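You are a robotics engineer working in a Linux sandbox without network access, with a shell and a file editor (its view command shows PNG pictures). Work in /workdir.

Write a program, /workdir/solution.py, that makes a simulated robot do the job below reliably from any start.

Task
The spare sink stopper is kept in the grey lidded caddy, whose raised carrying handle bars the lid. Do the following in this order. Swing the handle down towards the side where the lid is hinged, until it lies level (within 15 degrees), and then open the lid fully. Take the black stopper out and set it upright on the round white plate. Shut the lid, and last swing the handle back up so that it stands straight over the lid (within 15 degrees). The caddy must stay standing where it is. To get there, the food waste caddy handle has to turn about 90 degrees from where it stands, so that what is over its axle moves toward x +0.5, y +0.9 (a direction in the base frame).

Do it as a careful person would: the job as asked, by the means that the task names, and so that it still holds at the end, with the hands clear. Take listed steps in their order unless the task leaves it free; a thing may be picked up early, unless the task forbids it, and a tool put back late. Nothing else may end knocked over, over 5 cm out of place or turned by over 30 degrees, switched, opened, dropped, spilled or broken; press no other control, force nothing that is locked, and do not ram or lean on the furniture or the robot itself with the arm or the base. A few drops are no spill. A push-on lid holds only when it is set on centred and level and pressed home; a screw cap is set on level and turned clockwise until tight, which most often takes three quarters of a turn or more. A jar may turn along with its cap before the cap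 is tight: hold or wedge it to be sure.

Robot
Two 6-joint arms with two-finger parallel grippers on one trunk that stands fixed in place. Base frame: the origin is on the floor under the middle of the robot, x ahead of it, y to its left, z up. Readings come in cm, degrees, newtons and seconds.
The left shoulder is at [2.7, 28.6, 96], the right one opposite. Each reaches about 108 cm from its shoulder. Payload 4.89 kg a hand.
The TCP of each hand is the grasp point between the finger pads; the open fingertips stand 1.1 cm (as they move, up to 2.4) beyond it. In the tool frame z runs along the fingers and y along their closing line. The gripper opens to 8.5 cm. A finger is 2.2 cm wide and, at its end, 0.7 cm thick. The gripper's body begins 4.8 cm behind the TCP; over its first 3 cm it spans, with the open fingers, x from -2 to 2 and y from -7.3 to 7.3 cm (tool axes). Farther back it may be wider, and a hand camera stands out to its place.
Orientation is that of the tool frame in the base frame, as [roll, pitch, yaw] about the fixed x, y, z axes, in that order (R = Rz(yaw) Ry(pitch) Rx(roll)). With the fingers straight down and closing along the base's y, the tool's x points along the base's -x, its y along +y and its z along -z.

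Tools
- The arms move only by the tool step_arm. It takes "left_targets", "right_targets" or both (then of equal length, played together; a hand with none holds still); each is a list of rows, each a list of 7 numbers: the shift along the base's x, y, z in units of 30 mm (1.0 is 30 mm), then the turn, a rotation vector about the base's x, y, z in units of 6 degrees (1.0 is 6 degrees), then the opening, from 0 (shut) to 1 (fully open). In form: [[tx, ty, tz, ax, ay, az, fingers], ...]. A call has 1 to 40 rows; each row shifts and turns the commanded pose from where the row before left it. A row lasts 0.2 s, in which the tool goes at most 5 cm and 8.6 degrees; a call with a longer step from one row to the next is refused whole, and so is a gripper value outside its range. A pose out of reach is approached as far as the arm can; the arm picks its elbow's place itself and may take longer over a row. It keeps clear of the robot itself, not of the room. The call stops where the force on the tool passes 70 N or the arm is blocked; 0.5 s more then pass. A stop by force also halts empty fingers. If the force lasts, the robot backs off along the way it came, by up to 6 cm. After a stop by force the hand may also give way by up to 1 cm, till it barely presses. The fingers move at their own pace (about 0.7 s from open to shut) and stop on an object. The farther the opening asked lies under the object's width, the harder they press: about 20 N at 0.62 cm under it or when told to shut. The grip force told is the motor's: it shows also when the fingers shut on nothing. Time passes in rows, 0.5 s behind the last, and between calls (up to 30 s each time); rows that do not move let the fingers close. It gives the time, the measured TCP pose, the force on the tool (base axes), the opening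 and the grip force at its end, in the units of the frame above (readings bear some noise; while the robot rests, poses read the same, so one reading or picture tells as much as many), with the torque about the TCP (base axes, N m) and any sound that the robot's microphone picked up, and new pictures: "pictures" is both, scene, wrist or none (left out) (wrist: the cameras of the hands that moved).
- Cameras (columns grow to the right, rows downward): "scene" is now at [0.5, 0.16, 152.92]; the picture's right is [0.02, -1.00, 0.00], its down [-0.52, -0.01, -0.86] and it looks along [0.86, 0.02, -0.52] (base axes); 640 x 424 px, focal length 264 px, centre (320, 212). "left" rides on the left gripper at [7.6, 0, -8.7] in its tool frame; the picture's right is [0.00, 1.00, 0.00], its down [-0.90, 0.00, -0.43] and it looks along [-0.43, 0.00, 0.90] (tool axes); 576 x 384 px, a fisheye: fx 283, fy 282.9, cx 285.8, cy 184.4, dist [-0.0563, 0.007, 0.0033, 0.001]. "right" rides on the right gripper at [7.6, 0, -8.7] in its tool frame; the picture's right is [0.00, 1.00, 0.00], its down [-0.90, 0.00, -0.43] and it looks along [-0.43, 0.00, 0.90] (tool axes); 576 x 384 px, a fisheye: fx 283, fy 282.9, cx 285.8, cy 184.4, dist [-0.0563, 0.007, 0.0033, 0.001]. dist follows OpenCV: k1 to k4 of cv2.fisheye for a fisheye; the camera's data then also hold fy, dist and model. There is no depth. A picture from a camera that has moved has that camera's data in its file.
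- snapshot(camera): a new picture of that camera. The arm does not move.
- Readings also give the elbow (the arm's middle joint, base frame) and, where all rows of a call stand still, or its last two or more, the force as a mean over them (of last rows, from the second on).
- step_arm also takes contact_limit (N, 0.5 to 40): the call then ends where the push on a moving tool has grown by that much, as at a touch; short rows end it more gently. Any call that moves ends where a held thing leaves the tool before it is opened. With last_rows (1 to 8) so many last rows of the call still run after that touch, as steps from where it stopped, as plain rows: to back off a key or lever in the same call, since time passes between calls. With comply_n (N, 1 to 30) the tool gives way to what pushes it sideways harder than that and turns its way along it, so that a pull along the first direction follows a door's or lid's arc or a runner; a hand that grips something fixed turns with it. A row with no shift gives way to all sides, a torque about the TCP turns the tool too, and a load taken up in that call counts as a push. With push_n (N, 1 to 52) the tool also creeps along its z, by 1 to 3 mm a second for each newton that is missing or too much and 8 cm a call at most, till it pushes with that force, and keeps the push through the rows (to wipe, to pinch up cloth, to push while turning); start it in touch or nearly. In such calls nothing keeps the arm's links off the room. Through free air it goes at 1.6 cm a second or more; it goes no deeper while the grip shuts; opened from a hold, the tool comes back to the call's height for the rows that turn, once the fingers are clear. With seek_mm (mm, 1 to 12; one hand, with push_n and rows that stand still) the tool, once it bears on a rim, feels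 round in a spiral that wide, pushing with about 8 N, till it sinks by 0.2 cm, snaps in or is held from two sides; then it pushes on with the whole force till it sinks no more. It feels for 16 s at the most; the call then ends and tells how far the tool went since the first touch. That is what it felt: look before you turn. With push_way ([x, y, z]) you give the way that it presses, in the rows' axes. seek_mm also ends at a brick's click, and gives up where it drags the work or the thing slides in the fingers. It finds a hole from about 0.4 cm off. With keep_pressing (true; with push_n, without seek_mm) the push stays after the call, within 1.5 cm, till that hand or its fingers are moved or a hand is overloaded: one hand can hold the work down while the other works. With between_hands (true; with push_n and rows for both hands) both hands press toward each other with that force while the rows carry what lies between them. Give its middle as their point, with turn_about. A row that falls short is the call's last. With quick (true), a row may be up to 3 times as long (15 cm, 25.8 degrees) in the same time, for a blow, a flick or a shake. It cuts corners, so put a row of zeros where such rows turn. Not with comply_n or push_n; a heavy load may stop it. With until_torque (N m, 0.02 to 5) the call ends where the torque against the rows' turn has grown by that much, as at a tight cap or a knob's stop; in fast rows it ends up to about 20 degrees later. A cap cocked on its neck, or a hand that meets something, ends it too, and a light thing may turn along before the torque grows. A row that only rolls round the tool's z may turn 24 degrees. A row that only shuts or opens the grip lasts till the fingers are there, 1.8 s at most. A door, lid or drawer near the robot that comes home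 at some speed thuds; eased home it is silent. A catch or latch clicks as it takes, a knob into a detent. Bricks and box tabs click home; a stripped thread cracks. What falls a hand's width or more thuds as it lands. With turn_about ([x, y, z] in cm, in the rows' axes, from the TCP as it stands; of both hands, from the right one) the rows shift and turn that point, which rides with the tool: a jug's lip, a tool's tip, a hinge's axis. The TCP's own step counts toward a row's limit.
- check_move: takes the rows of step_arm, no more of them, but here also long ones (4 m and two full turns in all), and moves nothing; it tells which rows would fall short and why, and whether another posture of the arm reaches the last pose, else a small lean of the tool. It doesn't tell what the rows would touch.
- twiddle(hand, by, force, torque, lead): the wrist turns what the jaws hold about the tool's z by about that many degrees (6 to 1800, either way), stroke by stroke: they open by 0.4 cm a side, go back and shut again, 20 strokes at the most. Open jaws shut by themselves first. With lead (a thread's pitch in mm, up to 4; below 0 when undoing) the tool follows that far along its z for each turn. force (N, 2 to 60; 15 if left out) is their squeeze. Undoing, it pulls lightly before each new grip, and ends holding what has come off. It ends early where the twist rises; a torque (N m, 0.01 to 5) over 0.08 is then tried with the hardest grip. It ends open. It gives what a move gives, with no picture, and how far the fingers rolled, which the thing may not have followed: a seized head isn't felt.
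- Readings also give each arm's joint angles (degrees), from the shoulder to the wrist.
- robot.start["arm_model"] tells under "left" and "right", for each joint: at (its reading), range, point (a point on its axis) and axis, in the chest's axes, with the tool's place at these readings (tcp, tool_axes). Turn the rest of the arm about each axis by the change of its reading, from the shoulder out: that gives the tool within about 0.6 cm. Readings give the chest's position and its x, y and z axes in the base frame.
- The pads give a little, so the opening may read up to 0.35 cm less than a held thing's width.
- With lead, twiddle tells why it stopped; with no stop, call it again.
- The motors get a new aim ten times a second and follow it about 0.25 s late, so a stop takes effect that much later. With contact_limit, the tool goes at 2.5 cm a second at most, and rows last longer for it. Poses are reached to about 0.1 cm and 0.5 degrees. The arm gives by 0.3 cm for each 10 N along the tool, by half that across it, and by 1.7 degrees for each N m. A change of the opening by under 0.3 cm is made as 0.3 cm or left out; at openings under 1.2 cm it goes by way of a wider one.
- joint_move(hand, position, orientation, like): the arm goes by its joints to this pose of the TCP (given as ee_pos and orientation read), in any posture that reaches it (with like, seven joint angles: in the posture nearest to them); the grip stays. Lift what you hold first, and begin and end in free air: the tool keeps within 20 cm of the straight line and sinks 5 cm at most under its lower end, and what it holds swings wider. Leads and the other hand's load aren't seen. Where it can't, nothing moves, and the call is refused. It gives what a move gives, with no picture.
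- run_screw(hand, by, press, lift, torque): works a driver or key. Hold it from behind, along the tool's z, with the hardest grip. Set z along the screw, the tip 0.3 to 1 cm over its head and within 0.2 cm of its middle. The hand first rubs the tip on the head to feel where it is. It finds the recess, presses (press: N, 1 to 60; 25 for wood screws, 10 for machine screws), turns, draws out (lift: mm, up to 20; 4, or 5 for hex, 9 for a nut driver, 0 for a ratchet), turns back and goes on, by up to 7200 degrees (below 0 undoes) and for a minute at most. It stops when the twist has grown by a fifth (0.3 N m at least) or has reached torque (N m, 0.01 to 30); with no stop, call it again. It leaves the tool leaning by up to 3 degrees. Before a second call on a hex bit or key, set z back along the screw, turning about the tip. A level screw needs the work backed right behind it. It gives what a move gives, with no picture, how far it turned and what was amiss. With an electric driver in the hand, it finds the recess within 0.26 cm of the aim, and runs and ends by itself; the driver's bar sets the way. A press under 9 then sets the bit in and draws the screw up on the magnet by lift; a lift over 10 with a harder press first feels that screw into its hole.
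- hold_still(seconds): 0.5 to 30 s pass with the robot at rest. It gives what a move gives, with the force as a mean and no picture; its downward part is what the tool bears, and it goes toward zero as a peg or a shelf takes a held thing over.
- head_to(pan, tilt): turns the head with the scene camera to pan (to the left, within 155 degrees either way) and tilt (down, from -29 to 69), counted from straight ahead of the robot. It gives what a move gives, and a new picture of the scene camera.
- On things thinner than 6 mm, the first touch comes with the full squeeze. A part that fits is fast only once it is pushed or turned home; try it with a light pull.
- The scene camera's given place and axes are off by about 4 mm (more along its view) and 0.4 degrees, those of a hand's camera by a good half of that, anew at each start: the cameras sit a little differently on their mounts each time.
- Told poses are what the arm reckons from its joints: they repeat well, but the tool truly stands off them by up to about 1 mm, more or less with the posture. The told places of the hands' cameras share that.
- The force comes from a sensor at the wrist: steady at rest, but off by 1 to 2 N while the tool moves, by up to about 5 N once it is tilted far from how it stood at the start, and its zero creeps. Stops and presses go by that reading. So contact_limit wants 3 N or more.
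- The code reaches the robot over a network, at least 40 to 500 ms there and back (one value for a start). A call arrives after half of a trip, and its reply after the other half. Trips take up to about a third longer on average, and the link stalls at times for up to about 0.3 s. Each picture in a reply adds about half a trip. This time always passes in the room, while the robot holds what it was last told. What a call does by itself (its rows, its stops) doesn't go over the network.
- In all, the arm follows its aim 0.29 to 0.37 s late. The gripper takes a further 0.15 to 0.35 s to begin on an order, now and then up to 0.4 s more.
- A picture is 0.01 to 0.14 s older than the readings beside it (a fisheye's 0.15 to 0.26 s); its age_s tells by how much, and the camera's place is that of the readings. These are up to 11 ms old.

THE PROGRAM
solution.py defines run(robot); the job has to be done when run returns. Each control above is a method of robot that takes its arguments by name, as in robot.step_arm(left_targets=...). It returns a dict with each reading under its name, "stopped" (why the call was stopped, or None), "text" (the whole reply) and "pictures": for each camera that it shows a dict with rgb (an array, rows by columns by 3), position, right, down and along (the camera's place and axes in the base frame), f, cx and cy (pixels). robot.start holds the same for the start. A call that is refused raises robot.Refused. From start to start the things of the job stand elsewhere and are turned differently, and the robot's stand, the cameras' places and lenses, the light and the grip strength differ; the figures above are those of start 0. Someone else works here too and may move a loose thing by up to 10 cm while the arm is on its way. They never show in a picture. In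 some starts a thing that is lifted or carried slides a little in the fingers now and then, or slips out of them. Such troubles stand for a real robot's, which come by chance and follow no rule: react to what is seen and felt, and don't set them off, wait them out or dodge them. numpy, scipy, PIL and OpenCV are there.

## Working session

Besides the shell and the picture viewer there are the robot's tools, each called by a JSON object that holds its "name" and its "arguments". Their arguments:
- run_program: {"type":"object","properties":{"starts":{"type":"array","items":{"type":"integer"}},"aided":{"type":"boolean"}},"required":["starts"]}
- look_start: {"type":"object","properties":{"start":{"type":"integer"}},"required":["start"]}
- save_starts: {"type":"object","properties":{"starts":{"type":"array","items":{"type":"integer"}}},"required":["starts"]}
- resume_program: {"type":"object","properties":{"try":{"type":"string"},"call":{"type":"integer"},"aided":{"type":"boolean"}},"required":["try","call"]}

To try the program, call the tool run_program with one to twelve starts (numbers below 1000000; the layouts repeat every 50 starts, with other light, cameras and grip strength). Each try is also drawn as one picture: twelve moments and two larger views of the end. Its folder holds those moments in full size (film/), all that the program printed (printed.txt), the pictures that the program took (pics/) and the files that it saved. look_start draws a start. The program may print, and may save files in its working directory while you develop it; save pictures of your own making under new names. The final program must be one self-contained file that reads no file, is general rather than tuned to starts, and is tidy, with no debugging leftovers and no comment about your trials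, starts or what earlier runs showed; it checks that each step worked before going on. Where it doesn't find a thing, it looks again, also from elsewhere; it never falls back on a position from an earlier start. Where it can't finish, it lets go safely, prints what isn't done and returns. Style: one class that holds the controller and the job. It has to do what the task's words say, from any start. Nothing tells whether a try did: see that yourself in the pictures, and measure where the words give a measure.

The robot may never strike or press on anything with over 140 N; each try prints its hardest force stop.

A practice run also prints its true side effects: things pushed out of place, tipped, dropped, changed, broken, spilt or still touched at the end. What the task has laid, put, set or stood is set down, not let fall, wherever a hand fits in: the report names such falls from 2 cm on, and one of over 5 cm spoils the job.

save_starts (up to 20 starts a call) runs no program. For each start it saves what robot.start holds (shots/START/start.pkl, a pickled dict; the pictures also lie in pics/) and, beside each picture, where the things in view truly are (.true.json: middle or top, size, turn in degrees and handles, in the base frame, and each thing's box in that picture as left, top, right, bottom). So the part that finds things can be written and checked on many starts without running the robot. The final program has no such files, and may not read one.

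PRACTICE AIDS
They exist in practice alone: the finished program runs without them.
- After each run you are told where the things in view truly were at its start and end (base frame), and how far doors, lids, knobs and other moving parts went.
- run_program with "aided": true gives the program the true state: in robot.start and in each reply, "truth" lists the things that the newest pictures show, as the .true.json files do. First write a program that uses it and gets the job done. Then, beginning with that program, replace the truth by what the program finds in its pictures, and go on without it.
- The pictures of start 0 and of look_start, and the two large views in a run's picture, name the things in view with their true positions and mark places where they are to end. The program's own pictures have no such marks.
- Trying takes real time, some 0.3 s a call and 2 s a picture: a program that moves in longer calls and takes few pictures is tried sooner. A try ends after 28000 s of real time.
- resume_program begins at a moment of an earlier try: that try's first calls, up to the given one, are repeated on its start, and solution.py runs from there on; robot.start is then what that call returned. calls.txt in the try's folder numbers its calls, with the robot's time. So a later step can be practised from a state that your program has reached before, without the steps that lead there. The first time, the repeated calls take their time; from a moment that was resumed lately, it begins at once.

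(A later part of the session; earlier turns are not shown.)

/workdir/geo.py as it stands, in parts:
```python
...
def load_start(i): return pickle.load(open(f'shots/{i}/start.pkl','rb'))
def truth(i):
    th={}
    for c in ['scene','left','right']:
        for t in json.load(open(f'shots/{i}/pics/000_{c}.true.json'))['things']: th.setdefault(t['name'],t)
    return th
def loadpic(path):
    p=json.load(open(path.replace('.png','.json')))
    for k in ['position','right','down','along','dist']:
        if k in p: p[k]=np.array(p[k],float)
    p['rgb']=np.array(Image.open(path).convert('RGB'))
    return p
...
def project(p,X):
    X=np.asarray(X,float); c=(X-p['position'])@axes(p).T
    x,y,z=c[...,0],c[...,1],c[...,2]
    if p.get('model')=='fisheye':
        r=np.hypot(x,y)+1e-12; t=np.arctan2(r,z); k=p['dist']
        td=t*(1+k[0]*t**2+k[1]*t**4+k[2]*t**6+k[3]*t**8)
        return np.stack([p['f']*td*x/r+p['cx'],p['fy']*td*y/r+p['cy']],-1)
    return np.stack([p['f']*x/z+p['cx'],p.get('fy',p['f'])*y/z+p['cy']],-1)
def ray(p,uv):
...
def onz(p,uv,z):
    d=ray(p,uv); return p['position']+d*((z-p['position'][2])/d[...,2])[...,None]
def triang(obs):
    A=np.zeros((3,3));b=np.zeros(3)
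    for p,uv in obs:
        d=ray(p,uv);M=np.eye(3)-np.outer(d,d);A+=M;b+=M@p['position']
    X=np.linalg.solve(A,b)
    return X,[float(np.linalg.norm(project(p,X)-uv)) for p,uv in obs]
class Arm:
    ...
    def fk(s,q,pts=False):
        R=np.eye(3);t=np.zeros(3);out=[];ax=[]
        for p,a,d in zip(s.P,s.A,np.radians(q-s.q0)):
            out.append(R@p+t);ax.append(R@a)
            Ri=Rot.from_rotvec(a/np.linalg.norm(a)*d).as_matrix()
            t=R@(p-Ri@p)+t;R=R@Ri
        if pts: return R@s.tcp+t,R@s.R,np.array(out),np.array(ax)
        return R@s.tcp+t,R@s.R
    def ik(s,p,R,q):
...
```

View /workdir/v/a.png

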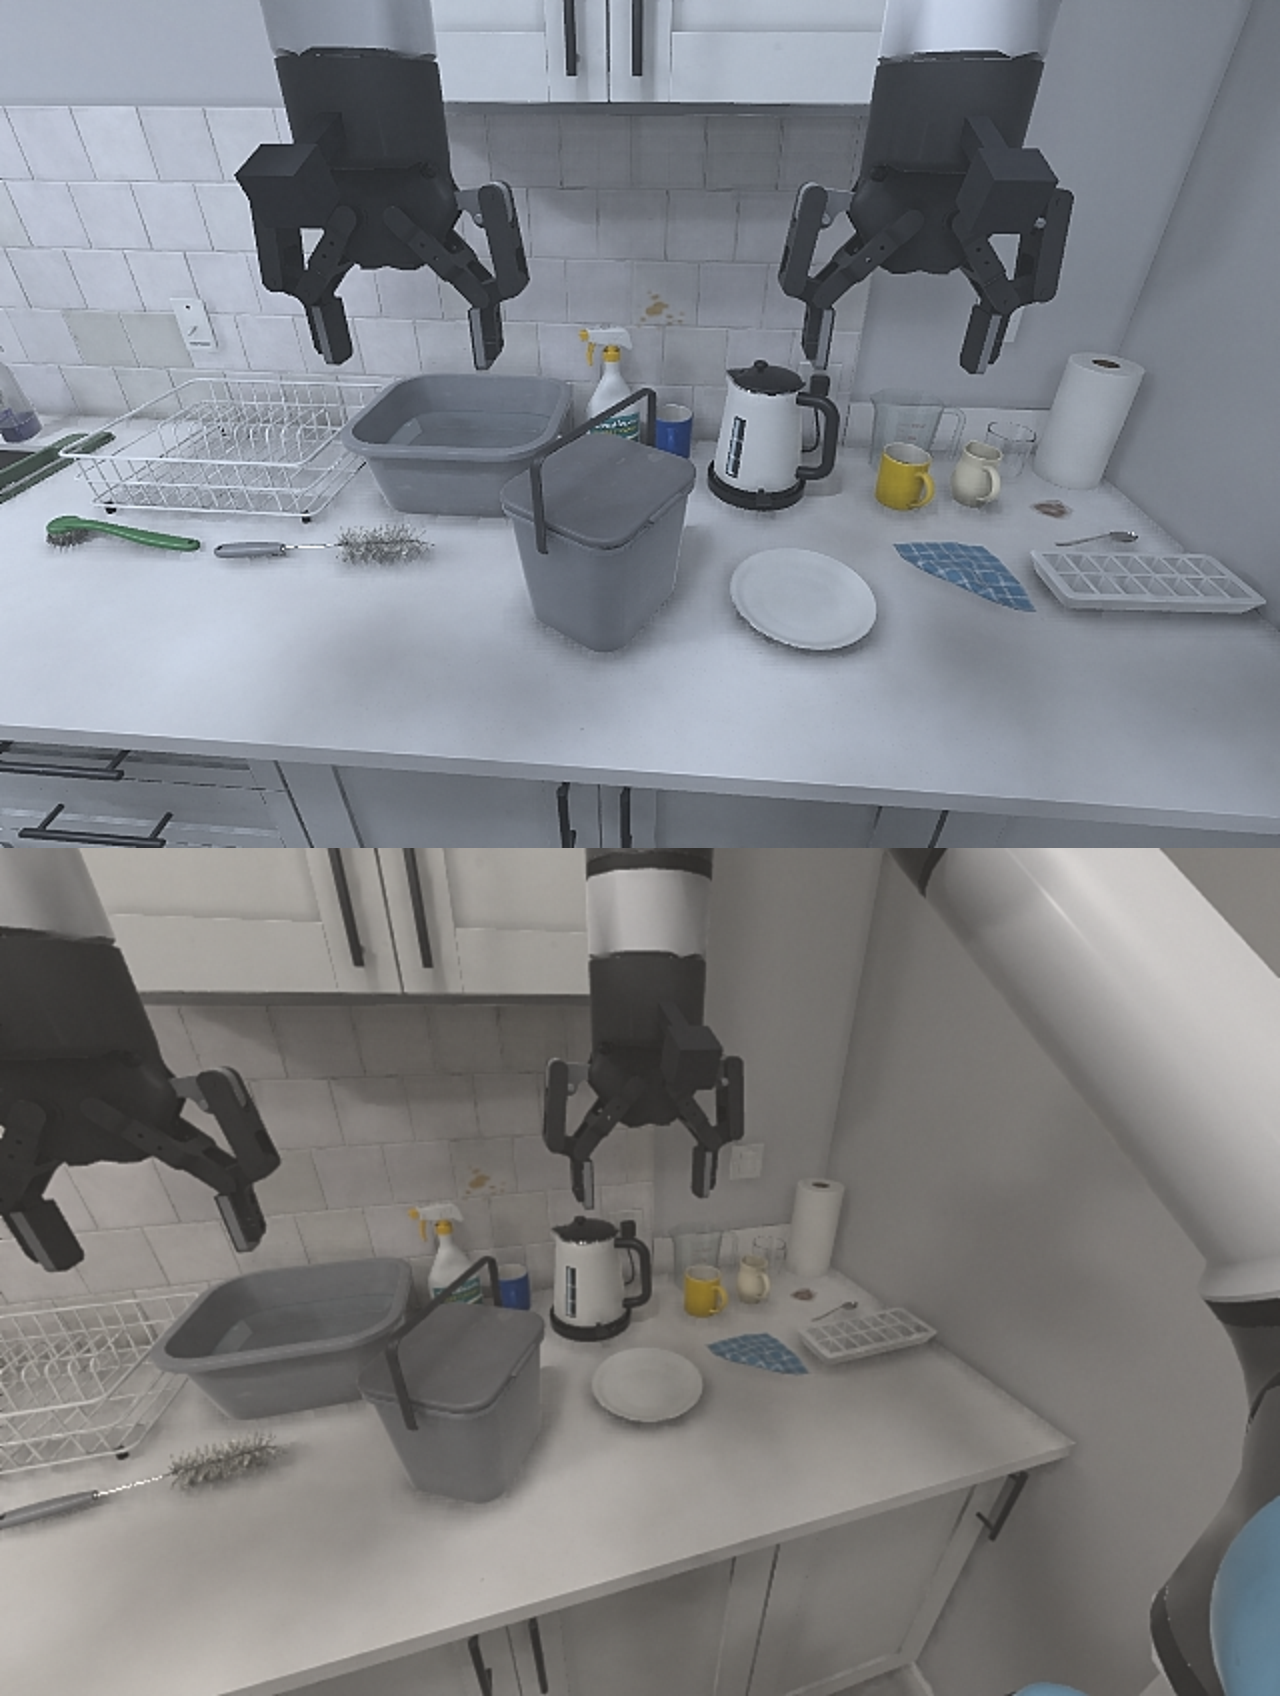

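```bash
cd /workdir; python3 -c "
from geo import *
def P(i):
    p=dict(load_start(i)['pictures']['scene']); p['position']=p['position']-np.array(truth(i)['food waste caddy handle']['pivot'])*[1,1,0]; return p
a,b=P(17),P(25)
def T(x,y): print(triang([(a,np.array(x)/2),(b,(np.array(y)-[0,848])/2)]))
T((609,101),(402,992))
T((571,75),(360,965))
T((657,308),(478,1183))
T((760,365),(583,1220))
T((612,330),(441,1208))
T((343,440),(152,1355))
print(onz(a,np.array([[403,513],[500,515],[760,510]])/2,91.5))
print(onz(a,np.array([[345,440],[400,457],[520,463],[573,390],[400,378]])/2,105))
"
```

```text
(array([-25.12046961,  -4.38636128, 154.00829453]), [2.0941075518877756, 2.387869131990745])
(array([-33.18788135,  -3.58279609, 154.96395175]), [1.8407238442238778, 2.1719955695112554])
(array([  5.52384724,  -6.18686807, 132.43087653]), [1.5157659965888082, 1.489356481867428])
(array([  2.11987561, -18.93689653, 126.87518918]), [1.5802275395176058, 1.371214851049158])
(array([ -4.81262505,  -2.00565925, 133.08100496]), [1.6261701858627602, 1.6062890283917106])
(array([-23.2690755 ,  18.14871173, 129.86574744]), [5.73734886973798, 6.616643223696897])
[[ 17.13285349  37.48744233  91.5       ]
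 [ 17.7169286   20.5979994   91.5       ]
 [ 22.29397154 -24.17994743  91.5       ]]
[[ 18.2313409   45.31399848 105.        ]
 [ 13.47114811  33.94097046 105.        ]
 [ 12.97329622  14.6967189  105.        ]
 [ 40.8103515   11.11585204 105.        ]
 [ 44.28179804  47.17344058 105.        ]]
```

```bash
cd /workdir; python3 -c "
from geo import *
for i,pts in [(17,[[760,510],[905,508],[603,650],[600,762],[657,308],[609,101]]),(25,[[590,1340-848],[705,1316-848],[485,1500-848],[600,1570-848],[478,1183-848],[402,992-848]])]:
    p=load_start(i)['pictures']['scene']; print({k:v for k,v in p.items() if k!='rgb'})
    print(onz(p,np.array(pts[:4])/2,91.5)); print(ray(p,np.array(pts[4:])/2))
"
```

```text
{'position': array([  0.63,   0.64, 153.53]), 'right': array([ 0.0691, -0.9976,  0.    ]), 'down': array([-0.4579, -0.0317, -0.8884]), 'along': array([ 0.8863,  0.0613, -0.459 ]), 'f': 304.7, 'cx': 320.0, 'cy': 212.0, 'age_s': 0.054}
[[ 89.29397154 -14.17994743  91.5       ]
 [ 91.65287636 -39.56561618  91.5       ]
 [ 56.66683615   9.30279579  91.5       ]
 [ 41.54639006   7.7570154   91.5       ]]
[[ 0.95782508  0.03879341 -0.28467179]
 [ 0.99343331  0.11373176  0.01048458]]
{'position': array([  0.23,  -2.68, 153.42]), 'right': array([-0.2908, -0.9568,  0.    ]), 'down': array([-0.4489,  0.1364, -0.8831]), 'along': array([ 0.8449, -0.2568, -0.4692]), 'f': 252.1, 'cx': 320.0, 'cy': 212.0, 'age_s': 0.029}
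[[ 85.82067237 -17.78591834  91.5       ]
 [ 87.31077886 -44.42107961  91.5       ]
 [ 52.36620104   4.37917012  91.5       ]
 [ 37.87981835  -8.9445984   91.5       ]]
[[ 0.95539692  0.02492202 -0.29417319]
 [ 0.99517978  0.09624465  0.01714572]]
```

```bash
cd /workdir; cat > base.py <<'E'
import numpy as np, json, pickle
from scipy.spatial.transform import Rotation as Rot
Z=np.array([0,0,1.0])
def rot(axis,deg): 
    a=np.asarray(axis,float); return Rot.from_rotvec(a/np.linalg.norm(a)*np.radians(deg)).as_matrix()
class B:
    def __init__(s,robot):
        s.r=robot; s.last=robot.start; s.open={'left':1.0,'right':1.0}; s.n=0
        s.truth={}
        s.note(robot.start)
        h=s.truth['food waste caddy handle']
        s.O=np.array(h['pivot'],float); s.O[2]=0
        s.u=rot(Z,-30)@[1,0,0]; s.v=np.cross(Z,s.u)
        s.C=np.array([s.u,s.v,Z]).T
    def note(s,rep):
        if 'left_ee_pos' in rep: s.last=rep
        t=rep.get('truth')
        if t:
            if isinstance(t,dict): t=t.get('things',t)
            for x in t: s.truth[x['name']]=x
    def W(s,u,v,z): return s.O+s.C@[u,v,z]
    def L(s,p): return s.C.T@(np.array(p)-s.O)
    def ori(s,tilt=0,yaw=0,lean=0):
        # tool down, x=-u, y=+v ; tilt about u (z toward +v), lean about v (z toward +u)
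        return rot(s.u,tilt)@rot(s.v,-lean)@rot(Z,yaw)@s.C@np.diag([-1,1,-1.0])
    def pose(s,h):
        return np.array(s.last[h+'_ee_pos'],float),Rot.from_euler('xyz',s.last[h+'_orientation'],degrees=True).as_matrix()
    def rows(s,h,way,step=3.0,turn=7.0,op=None):
        p,R=s.pose(h); out=[]
        for w in way:
            q,Q=w[0],w[1]
            if len(w)>2: s.open[h]=w[2]
            elif op is not None: s.open[h]=op
            d=q-p; rv=np.degrees(Rot.from_matrix(Q@R.T).as_rotvec())
            n=max(1,int(np.ceil(max(np.linalg.norm(d)/step,np.linalg.norm(rv)/turn))))
            out+=[[float(x) for x in (*(d/n/3),*(rv/n/6),s.open[h])]]*n
            p,R=q,Q
        return out
    def go(s,h,way,step=3.0,turn=7.0,op=None,tag='',**kw):
        rows=s.rows(h,way,step,turn,op)
        for i in range(0,len(rows),40):
            rep=s.r.step_arm(**{h+'_targets':rows[i:i+40]},**kw); s.note(rep)
            if rep['stopped']: break
        p,R=s.pose(h)
        print(tag,h,'t',rep['t'],'uvz',s.L(p).round(2),'err',(s.C.T@(p-way[-1][0])).round(2),round(np.degrees(Rot.from_matrix(R@way[-1][1].T).magnitude()),1),'F',(s.C.T@rep[h+'_contact_force']).round(1),'w',rep[h+'_grip_width'],rep[h+'_finger_force'],'q',rep[h+'_joint angles'],'STOP '+str(rep['stopped']) if rep['stopped'] else '', [l for l in rep['text'].split('\n') if 'sound' in l.lower() or 'hear' in l.lower()] or '')
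        return rep
    def grip(s,h,op,tag='grip'):
        p,R=s.pose(h); s.open[h]=op
        rep=s.r.step_arm(**{h+'_targets':[[0,0,0,0,0,0,op]]*5}); s.note(rep)
        print(tag,h,rep[h+'_grip_width'],rep[h+'_finger_force'],'F',(s.C.T@rep[h+'_contact_force']).round(1))
        return rep
    def snap(s,c,tag=''):
        rep=s.r.snapshot(camera=c); s.note(rep)
        h=s.truth.get('food waste caddy handle',{});l=s.truth.get('food waste caddy lid',{})
        print('   snap',tag,c,'handle',h.get('now'),h.get('pivot'),h.get('axis'),'lid',l.get('now'),l.get('pivot'))
        return rep['pictures'][c]
    def camat(s,h,cam,target,xdir):
        # tool pose that puts the camera at cam looking at target
        a=np.array(target)-cam; a/=np.linalg.norm(a)
        up=np.array(xdir)-a*(a@xdir); up/=np.linalg.norm(up)
        Rc=np.array([np.cross(-up,a),-up,a]).T
        T=np.array([[0,1,0],[-0.9035,0,-0.4286],[-0.4286,0,0.9035]]).T
        R=Rc@T.T
        return cam-R@[7.6,0,-8.7],R
E
cat > e1.py <<'E'
def run(robot):
    b=B(robot); W=b.W
    print(robot.start.keys()); print(robot.start['truth'])
    rep=b.go('left',[(W(-6,0,128),b.ori(0,0,20))]); print(rep['text']); b.snap('left')
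    b.go('left',[(W(-14,2,126),b.ori(0,0,0))]); b.snap('left')
    b.go('left',[(W(-22,0,114),b.ori(0,0,45))]); b.snap('left')
    b.go('left',[(W(-12,16,120),b.ori(-40,0,15))]); b.snap('left')
    b.go('left',[(W(-4,16,116),b.ori(-45,0,15))]); b.snap('left')
    b.go('left',[(W(-12,16,124),b.ori(-20,0,15)),(W(-35,0,135),b.ori())])
    b.go('right',[(W(0,-22,122),b.ori(45))]); b.snap('right')
    b.go('right',[(W(0,-18,111),b.ori(85))]); b.snap('right'); b.snap('scene')
    b.go('right',[(W(0,-14,110.8),b.ori(90))]); b.snap('right'); b.snap('scene')
    b.go('right',[(W(6,-15,109),b.ori(90))]); b.snap('right')
    b.go('right',[(W(0,-22,122),b.ori(45))]);
E
cat base.py e1.py > solution.py
python3 - <<'E'
import sys; sys.path.insert(0,'/workdir')
from geo import *
import base
class R: pass
r=R(); r.start=load_start(0); r.start['truth']=list(truth(0).values())
b=base.B(r); W=b.W
for h,ws in [('left',[(W(-6,0,128),b.ori(0,0,20)),(W(-14,2,126),b.ori(0,0,0)),(W(-22,0,114),b.ori(0,0,45)),(W(-12,16,120),b.ori(-40,0,15)),(W(-4,16,116),b.ori(-45,0,15)),(W(-35,0,135),b.ori())]),('right',[(W(0,-22,122),b.ori(45)),(W(0,-18,111),b.ori(85)),(W(0,-14,110.8),b.ori(90)),(W(6,-15,109),b.ori(90))])]:
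    a=Arm(r.start,h);q=a.q0
    for p,Rr in ws:
        q,ok=a.ik(p,Rr,q); t,_,P,A=a.fk(q,True); print(h,ok,q.round(),p.round(),P[2:].round().tolist())
E
```

```text
left True [ 13.   7.  69.  95.  84. -16.] [ 62.  13. 128.] [[11.0, 40.0, 138.0], [48.0, 32.0, 147.0], [45.0, 19.0, 147.0], [58.0, 15.0, 141.0]]
left True [ 11.   8.  64.  72.  90. -19.] [ 56.  19. 126.] [[12.0, 40.0, 138.0], [48.0, 33.0, 150.0], [46.0, 21.0, 150.0], [56.0, 19.0, 140.0]]
left True [ -2. -27. 130. 144.  68. -24.] [ 48.  21. 114.] [[-13.0, 41.0, 134.0], [25.0, 42.0, 125.0], [26.0, 29.0, 125.0], [39.0, 26.0, 124.0]]
left True [-17.  15.  69.  64.  52. -48.] [ 65.  30. 120.] [[17.0, 44.0, 137.0], [54.0, 56.0, 141.0], [58.0, 43.0, 141.0], [66.0, 39.0, 131.0]]
left True [-12.  26.  61.  66.  47. -45.] [ 72.  26. 116.] [[24.0, 45.0, 134.0], [63.0, 54.0, 136.0], [65.0, 41.0, 136.0], [73.0, 36.0, 126.0]]
left True [  2. -15.  71.  56.  90. -28.] [ 37.  27. 135.] [[-5.0, 42.0, 137.0], [27.0, 41.0, 159.0], [27.0, 28.0, 159.0], [37.0, 28.0, 149.0]]
right True [  6.  -6. 102. 127.  55.  46.] [ 56.  -9. 122.] [[2.0, -42.0, 138.0], [40.0, -37.0, 134.0], [39.0, -25.0, 134.0], [51.0, -18.0, 132.0]]
right True [  3.  23. 122. 226.  33.  82.] [ 58.  -6. 111.] [[22.0, -40.0, 135.0], [45.0, -39.0, 103.0], [44.0, -27.0, 103.0], [51.0, -18.0, 112.0]]
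right True [  7.  30. 115. 235.  37.  90.] [ 60.  -2. 111.] [[27.0, -39.0, 133.0], [50.0, -36.0, 101.0], [48.0, -23.0, 101.0], [53.0, -14.0, 111.0]]
right True [  2.  35. 110. 234.  32.  90.] [ 65.  -6. 109.] [[30.0, -40.0, 131.0], [53.0, -40.0, 99.0], [53.0, -27.0, 99.0], [58.0, -18.0, 109.0]]
```

```bash
cd /workdir; sed -i 's/b.ori(90)/b.ori(78)/g; s/b.ori(85)/b.ori(75)/' e1.py; cat base.py e1.py > solution.py
```

```text
(no output)
```

{"name": "run_program", "arguments": {"starts": [0], "aided": true}}

```text
start 0: the program ran to its end; ended at 28 s after 22 calls; force stops 0; side effects: none; picture: runs/003_start0/film.png
truly, at the start (base frame, cm): food waste caddy handle middle [67.0, 10.0, 116.9], turned to 0.0 degrees (shut -94.0, open 94.0); food waste caddy lid middle [67.0, 9.9, 111.0], turned to -0.0 degrees (shut 0.0, open 108.0); side plate middle [55.4, -23.8, 92.5], turned 172.0 degrees
truly, at the end (base frame, cm): food waste caddy handle middle [67.0, 10.0, 116.9], turned to 0.0 degrees (shut -94.0, open 94.0); food waste caddy lid middle [67.0, 9.9, 111.0], turned to -0.0 degrees (shut 0.0, open 108.0); side plate middle [55.4, -23.8, 92.5], turned 172.0 degrees; food waste caddy middle [67.0, 10.0, 100.9], turned -30.0 degrees; kettle switch middle [87.8, -14.4, 95.3], turned to 0.0 degrees (shut 0.0, open 14.0); kettle lid middle [98.8, -14.8, 113.0], turned to -0.0 degrees (shut 0.0, open 82.0)
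truly, parts that move: food waste caddy handle turns from -94 (shut) to 94 (open) degrees: 0 at the start, 0 to 0 on the way, 0 at the end; food waste caddy lid turns from 0 (shut) to 108 (open) degrees: -0 at the start, -0 to -0 on the way, -0 at the end; spray bottle trigger turns from 0 (shut) to 20 (open) degrees: -0 at the start, -0 to -0 on the way, -0 at the end; kettle switch turns from 0 (shut) to 14 (open) degrees: 0 at the start, 0 to 0 on the way, 0 at the end; kettle lid turns from 0 (shut) to 82 (open) degrees: -0 at the start, -0 to -0 on the way, -0 at the end
 [0.87, -0.5, 0.0] lid -0.0 [71.8, 18.2, 110.4]
 left t 5.0 uvz [-14.01   2.09 126.  ] err [-0.01  0.09  0.  ] 0.2 F [ 0.1 -0.3  0.1] w 8.53 0.0 q [10.7, 8.1, 0.0, 63.8, 72.1, 89.8, -19.2]  
   snap  left handle 0.0 [67.0, 10.0, 107.5] [0.87, -0.5, 0.0] lid -0.0 [71.8, 18.2, 110.4]
 left t 7.4 uvz [-22.     0.   114.01] err [0.   0.   0.01] 0.2 F [-1.  -0.  -0.5] w 8.53 0.1 q [-2.1, -26.6, 0.0, 130.4, 144.0, 67.8, -24.0]  
   snap  left handle 0.0 [67.0, 10.0, 107.5] [0.87, -0.5, 0.0] lid -0.0 [71.8, 18.2, 110.4]
 left t 10.0 uvz [-12.03  15.99 120.01] err [-0.03 -0.01  0.01] 0.3 F [-0.8 -0.4 -2. ] w 8.53 0.0 q [-16.6, 14.7, 0.0, 69.1, 63.9, 51.9, -47.9]  
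   snap  left handle 0.0 [67.0, 10.0, 107.5] [0.87, -0.5, 0.0] lid -0.0 [71.8, 18.2, 110.4]
 left t 12.6 uvz [ -3.99  16.05 115.98] err [ 0.01  0.05 -0.02] 0.4 F [-1.1 -0.2 -2.2] w 8.53 0.0 q [-12.3, 26.1, 0.0, 60.9, 65.6, 47.5, -44.4]  
   snap  left handle 0.0 [67.0, 10.0, 107.5] [0.87, -0.5, 0.0] lid -0.0 [71.8, 18.2, 110.4]
 left t 17.5 uvz [-3.4950e+01  4.0000e-02  1.3492e+02] err [ 0.05  0.04 -0.08] 0.5 F [ 0.  -0.2  0.1] w 8.53 0.0 q [1.7, -15.2, 0.0, 70.8, 55.4, 89.6, -28.2]  
 right t 20.2 uvz [-1.1000e-01 -2.1990e+01  1.2204e+02] err [-0.11  0.01  0.04] 0.2 F [-3.3 -0.1 -1.7] w 8.53 0.0 q [6.5, -5.9, 0.0, 102.0, 126.7, 55.5, 46.2]  
   snap  right handle 0.0 [67.0, 10.0, 107.5] [0.87, -0.5, 0.0] lid -0.0 [71.8, 18.2, 110.4]
 right t 22.3 uvz [-1.0000e-02 -1.7980e+01  1.1088e+02] err [-0.01  0.02 -0.12] 0.2 F [-5.9  0.  -2.9] w 8.53 0.1 q [4.0, 14.4, 0.0, 123.3, 202.2, 36.9, 69.2]  
   snap  right handle 0.0 [67.0, 10.0, 107.5] [0.87, -0.5, 0.0] lid -0.0 [71.8, 18.2, 110.4]
   snap  scene handle 0.0 [67.0, 10.0, 107.5] [0.87, -0.5, 0.0] lid -0.0 [71.8, 18.2, 110.4]
 right t 24.1 uvz [-2.000e-02 -1.399e+01  1.108e+02] err [-0.02  0.01  0.  ] 0.3 F [-5.6 -0.3 -4.1] w 8.53 0.0 q [7.8, 21.1, 0.0, 117.5, 209.8, 39.2, 75.3]  
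   snap  right handle 0.0 [67.0, 10.0, 107.5] [0.87, -0.5, 0.0] lid -0.0 [71.8, 18.2, 110.4]
   snap  scene handle 0.0 [67.0, 10.0, 107.5] [0.87, -0.5, 0.0] lid -0.0 [71.8, 18.2, 110.4]
 right t 25.9 uvz [  6.05 -15.   109.05] err [ 0.05 -0.    0.05] 0.4 F [-5.9 -0.2 -4. ] w 8.53 0.0 q [2.4, 25.5, 0.0, 113.6, 207.8, 34.0, 72.0]  
   snap  right handle 0.0 [67.0, 10.0, 107.5] [0.87, -0.5, 0.0] lid -0.0 [71.8, 18.2, 110.4]
 right t 28.2 uvz [ 3.0000e-02 -2.2090e+01  1.2199e+02] err [ 0.03 -0.09 -0.01] 0.2 F [-3.3 -0.1 -2.3] w 8.53 0.1 q [6.4, -5.9, 0.0, 102.1, 126.6, 55.4, 46.1]
```

```bash
cd /workdir; ls runs/003_start0 runs/003_start0/pics; head -c 2500 runs/003_start0/printed.txt; cat > mont.py <<'E'
import sys,glob
from PIL import Image,ImageDraw
def mont(files,out,cols=3,scale=1.0):
    ims=[Image.open(f).convert('RGB') for f in files]
    w=int(max(i.width for i in ims)*scale);h=int(max(i.height for i in ims)*scale)
    W=Image.new('RGB',(w*cols,h*((len(ims)+cols-1)//cols)))
    for k,(i,f) in enumerate(zip(ims,files)):
        i=i.resize((int(i.width*scale),int(i.height*scale)),Image.BICUBIC); ImageDraw.Draw(i).text((3,3),'/'.join(f.split('/')[-3::2]),fill=(255,255,0))
        W.paste(i,((k%cols)*w,(k//cols)*h))
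    W.save(out)
if __name__=='__main__':
    mont(sys.argv[3:],'v/m.png',int(sys.argv[1]),float(sys.argv[2]))
E
python3 mont.py 3 1 $(ls runs/003_start0/pics/*.png | grep -v 000_)
```

```text
runs/003_start0:
calls.txt
film
film.png
pics
printed.txt
solution.py

runs/003_start0/pics:
000_left.json
000_left.png
000_right.json
000_right.png
000_scene.json
000_scene.png
002_left.json
002_left.png
004_left.json
004_left.png
007_left.json
007_left.png
009_left.json
009_left.png
012_left.json
012_left.png
016_right.json
016_right.png
018_right.json
018_right.png
019_scene.json
019_scene.png
021_right.json
021_right.png
022_scene.json
022_scene.png
024_right.json
024_right.png
dict_keys(['stopped', 'text', 't', 'left_ee_pos', 'left_orientation', 'left_contact_force', 'left_wrist_torque', 'left_grip_width', 'left_finger_force', 'left_joint angles', 'left_elbow', 'right_ee_pos', 'right_orientation', 'right_contact_force', 'right_wrist_torque', 'right_grip_width', 'right_finger_force', 'right_joint angles', 'right_elbow', 'chest position', 'chest axes', 'head pan, tilt', 'truth', 'pictures', 'arm_model'])
[{'name': 'food waste caddy handle', 'centre': [67.0, 10.0, 116.9], 'handles': [[67.0, 10.0, 120.2]], 'moves': 'turns', 'axis': [0.87, -0.5, 0.0], 'pivot': [67.0, 10.0, 107.5], 'now': 0.0, 'shut_open': [-94.0, 94.0]}, {'name': 'food waste caddy lid', 'centre': [67.0, 9.9, 111.0], 'handles': [[62.0, 1.2, 110.8]], 'moves': 'turns', 'axis': [-0.87, 0.5, 0.0], 'pivot': [71.8, 18.2, 110.4], 'now': -0.0, 'shut_open': [0.0, 108.0]}, {'name': 'side plate', 'centre': [55.4, -23.8, 92.5], 'size': [20.0, 19.7, 2.0], 'yaw': 172.0, 'tilt': 0, 'foot_top_z': [91.5, 93.5]}]
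 left t 3.1 uvz [ -6.    -0.13 128.  ] err [-0.   -0.13  0.  ] 0.2 F [-0.8 -0.1  0. ] w 8.53 0.1 q [13.0, 7.4, 0.0, 68.8, 95.2, 84.4, -16.0]  
t: 3.1
left_ee_pos: [61.74, 12.89, 128.0]
left_orientation: [179.9, 19.8, 150.0]
left_contact_force: [-0.8, 0.3, 0.0]
left_wrist_torque: [-0.03, -0.12, 0.02]
left_grip_width: 8.53
left_finger_force: 0.1
left_joint angles: [13.0, 7.4, 0.0, 68.8, 95.2, 84.4, -16.0]
left_elbow: [11.19, 40.1, 138.1]
right_ee_pos: [37.91, -8.32, 143.07]
right_orientation: [-180.0, 0.2, 180.0]
right_contact_force: [0.2, 0.0, 0.3]
right_wrist_torque: [-0.01, 0.0, 0.03]
right_grip_width: 8.53
right_finger_force: 0.1
right_joint angles: [29.8, 11.9, 0.0, 29.0, 41.0, 90.0, 29.8]
right_elbow: [13.2, -36.99, 137.59]
left joints allow a turn about the tool's z of: [160.0, -190.0]
chest position: [-0.01, -0.01, 96.02]
chest axes: [[1.0, 0.0, 0.0002], [0.0, 1.0, 0.0], [-0.0002, 0.0, 1.0]]
head pan, tilt: [1.0, 31.1]
   snap  left handle 0.0 [67.0, 10.0, 107.5] [0.87, -0.5, 0.0] lid -0.0 [71.8, 18.2, 110.4]
 left t 5.0 uvz [-14.01   2.09 126.  ] err [-0.01  0.09  0.  ] 0.2 F [ 0.1 -0.3  0.1] w 8.53 0.0 q [10.7, 8.1, 0.0, 63.8, 72.1, 89.8, -19.2]  
   snap  left handle 0.0 [67.0, 10.0, 107.5] [0.87, -0.5, 0.0] lid -0.0 [71.8, 18.2, 110.4]
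 left t 7.4 uvz [-22.     0.   114.01] err [0.   0.   0.01] 0.2 F [-1.  -0.  -0.5] w 8.53 0.1 q [-2.1, -26.6, 0.0, 130.4, 144.0, 67.8, -24.0]  
   snap  left handle 0.0 [67.0, 10.0, 107.5] [0.87, -0.5, 0.0] lid -0.0 [71.8, 18.2, 110.4]
```

View /workdir/v/m.png

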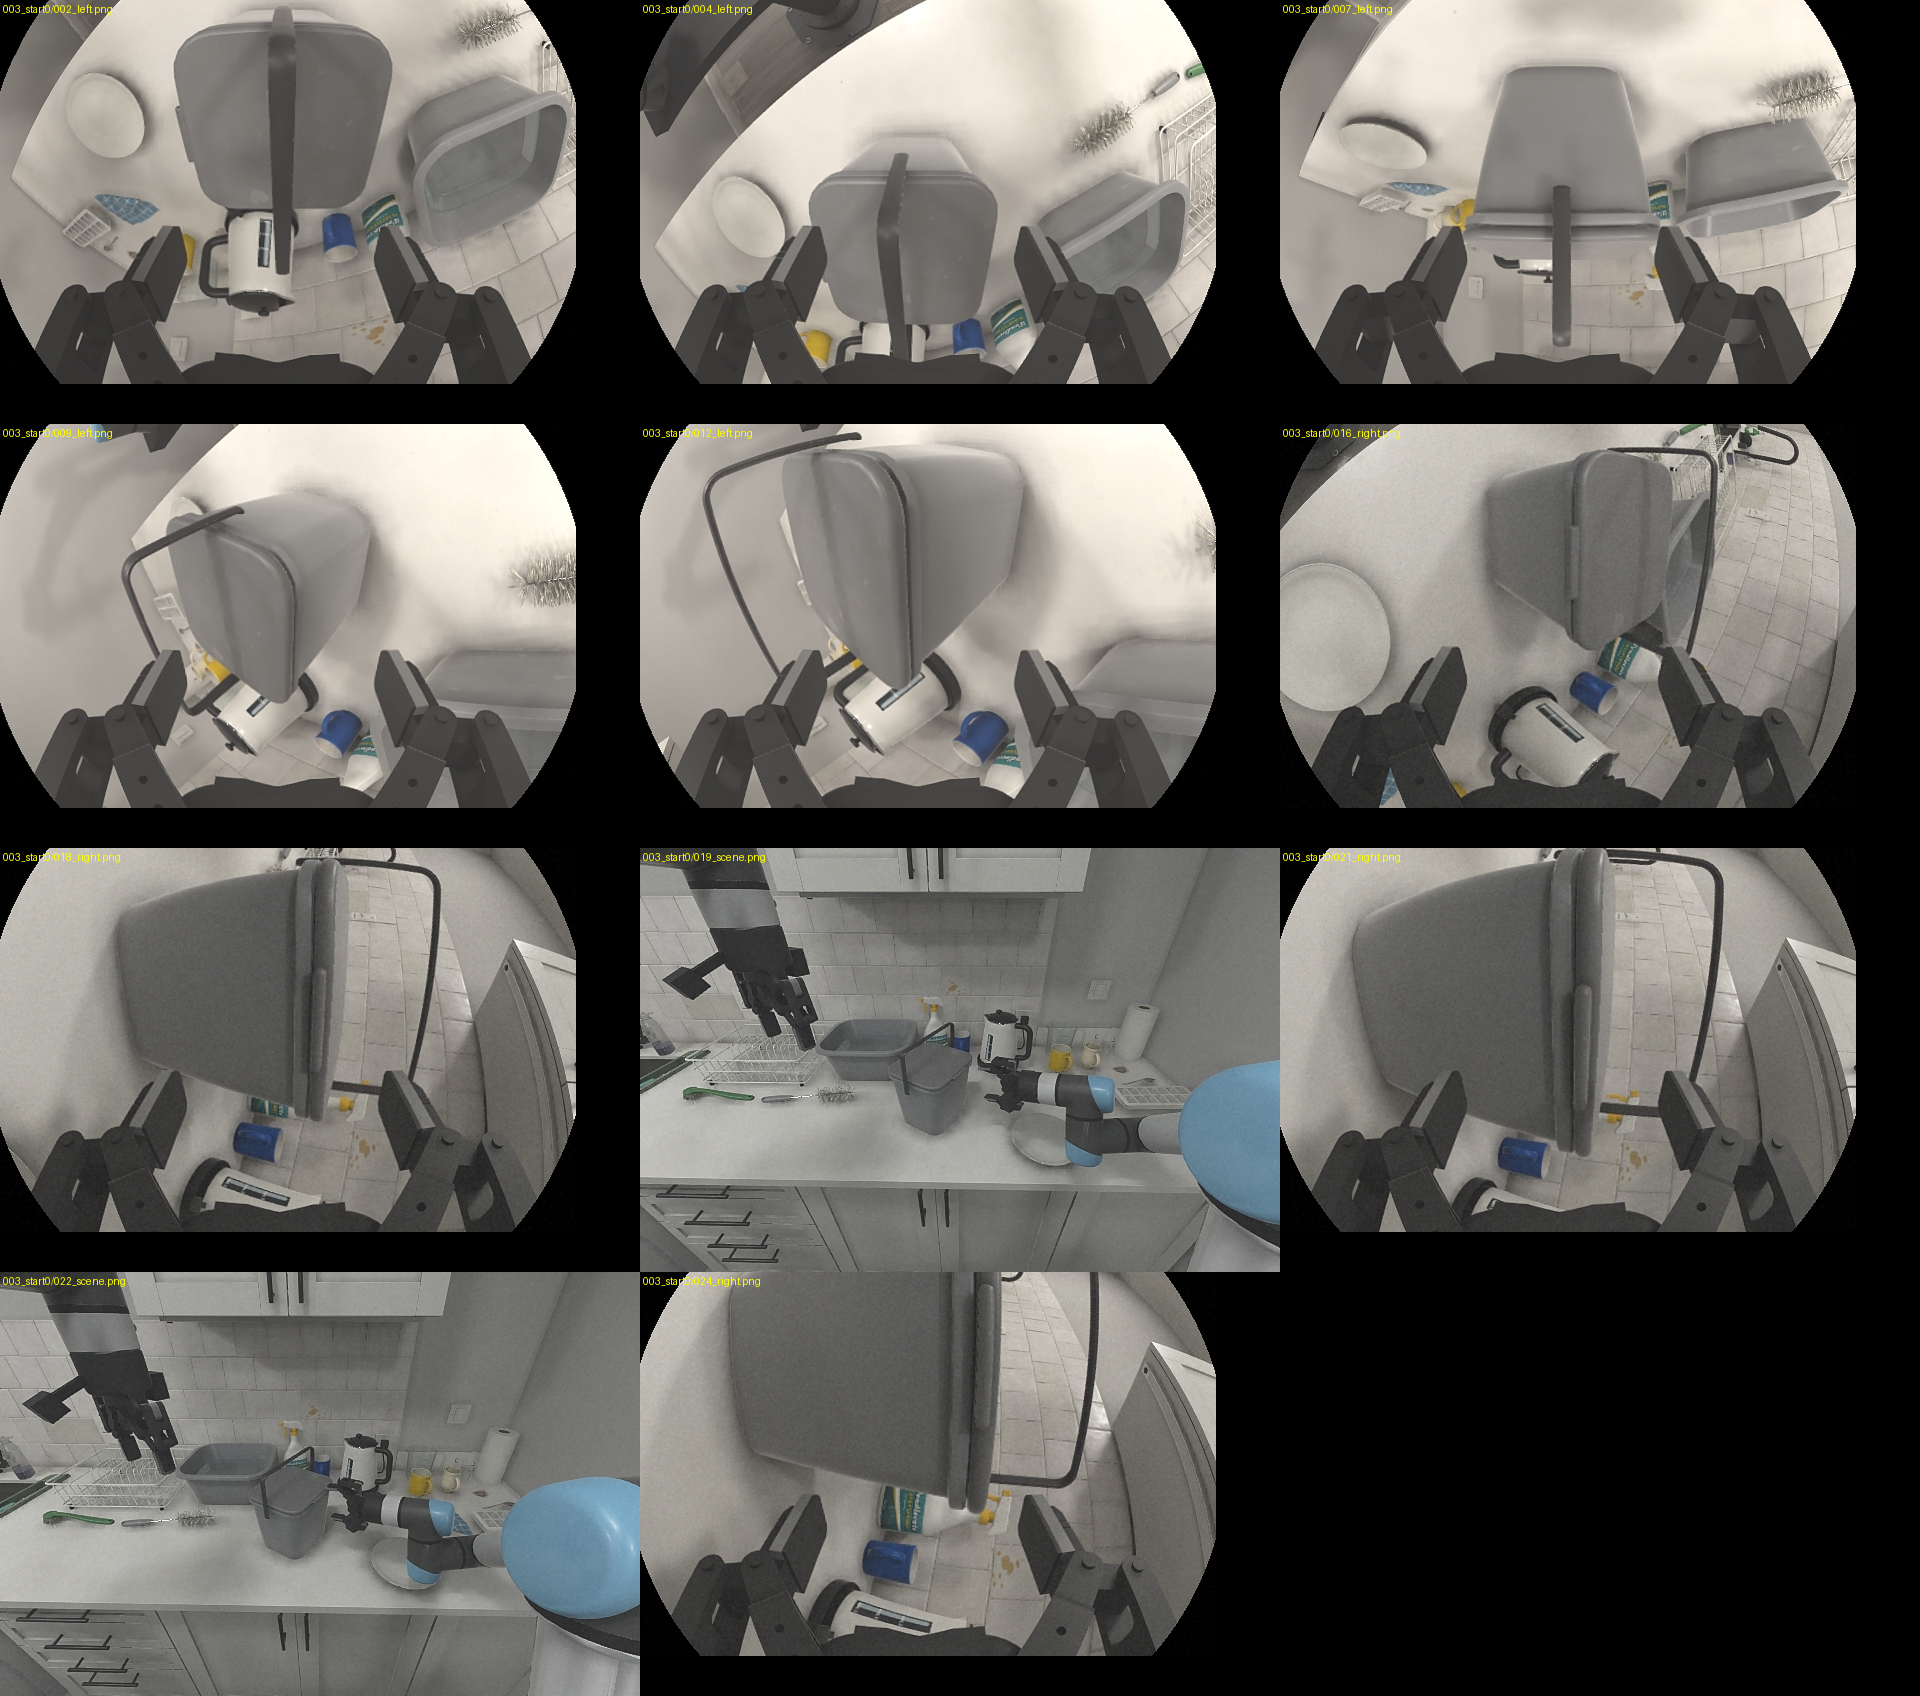

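```bash
cd /workdir; cat >> geo.py <<'E'
from PIL import ImageDraw
def frame(c,yaw=-30):
    O=np.array([c[0],c[1],0.]); a=np.radians(yaw)
    return O,np.array([[np.cos(a),-np.sin(a),0],[np.sin(a),np.cos(a),0],[0,0,1]])
def local(p,c,yaw=-30):
    O,C=frame(c,yaw); q=dict(p); q['position']=C.T@(p['position']-O)
    for k in ['right','down','along']: q[k]=C.T@p[k]
    return q
def rect(p,ax,val,r0,r1,s=30,grid=True,gain=None):
    # plane ax=val ; horizontal axis = first remaining, vertical= second (up)
    o=[k for k in range(3) if k!=ax]
    a=np.arange(r0[0],r0[1],1/s); b=np.arange(r1[1],r1[0],-1/s)
    X=np.zeros((len(b),len(a),3)); X[...,ax]=val; X[...,o[0]]=a[None]; X[...,o[1]]=b[:,None]
    uv=project(p,X).astype(np.float32)
    im=cv2.remap(p['rgb'],uv[...,0],uv[...,1],cv2.INTER_CUBIC)
    if gain: im=np.clip((im.astype(float)-gain[0])*255/(gain[1]-gain[0]),0,255).astype(np.uint8)
    im=Image.fromarray(im); d=ImageDraw.Draw(im)
    if grid:
        for x in range(int(np.ceil(r0[0])),int(r0[1])+1):
            for y in range(int(np.ceil(r1[0])),int(r1[1])+1):
                px,py=(x-r0[0])*s,(r1[1]-y)*s; d.point([(px,py),(px+1,py),(px,py+1),(px+1,py+1)],fill=(255,0,0) if x%5 and y%5 else (0,255,0))
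            if x%2==0: d.text(((x-r0[0])*s,2),str(x),fill=(255,255,0))
        for y in range(int(np.ceil(r1[0])),int(r1[1])+1):
            if y%2==0: d.text((2,(r1[1]-y)*s-5),str(y),fill=(255,255,0))
    return im
def hcat(ims,out,cols=None):
    cols=cols or len(ims); w=max(i.width for i in ims);h=max(i.height for i in ims)
    W=Image.new('RGB',(w*cols,h*((len(ims)+cols-1)//cols)))
    for k,i in enumerate(ims): W.paste(i,((k%cols)*w,(k//cols)*h))
    W.save(out)
E
python3 -c "
from geo import *
L=lambda n: local(loadpic(f'runs/003_start0/pics/{n}.png'),(67,10))
for n in ['002_left','004_left','007_left','018_right','021_right','024_right']: print(n,L(n)['position'])
hcat([rect(L('002_left'),2,110.8,(-15,15),(-13,13),gain=(40,220)),rect(L('002_left'),2,120.2,(-15,15),(-13,13),gain=(40,220)),rect(L('021_right'),1,-9.8,(-15,15),(98,124),gain=(30,160)),rect(L('018_right'),1,0,(-15,15),(98,124),gain=(30,160))],'v/a.png',2)
"
```

```text
002_left [-16.05301591  -0.21536083 133.6       ]
004_left [-21.56998939   1.98031755 134.74      ]
007_left [-3.34980380e+01 -7.96962649e-02  1.14880000e+02]
018_right [ -7.54668122 -26.3887647  113.14      ]
021_right [ -7.54891244 -22.54490011 112.59      ]
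024_right [ -1.48163152 -23.53373893 110.84      ]
```

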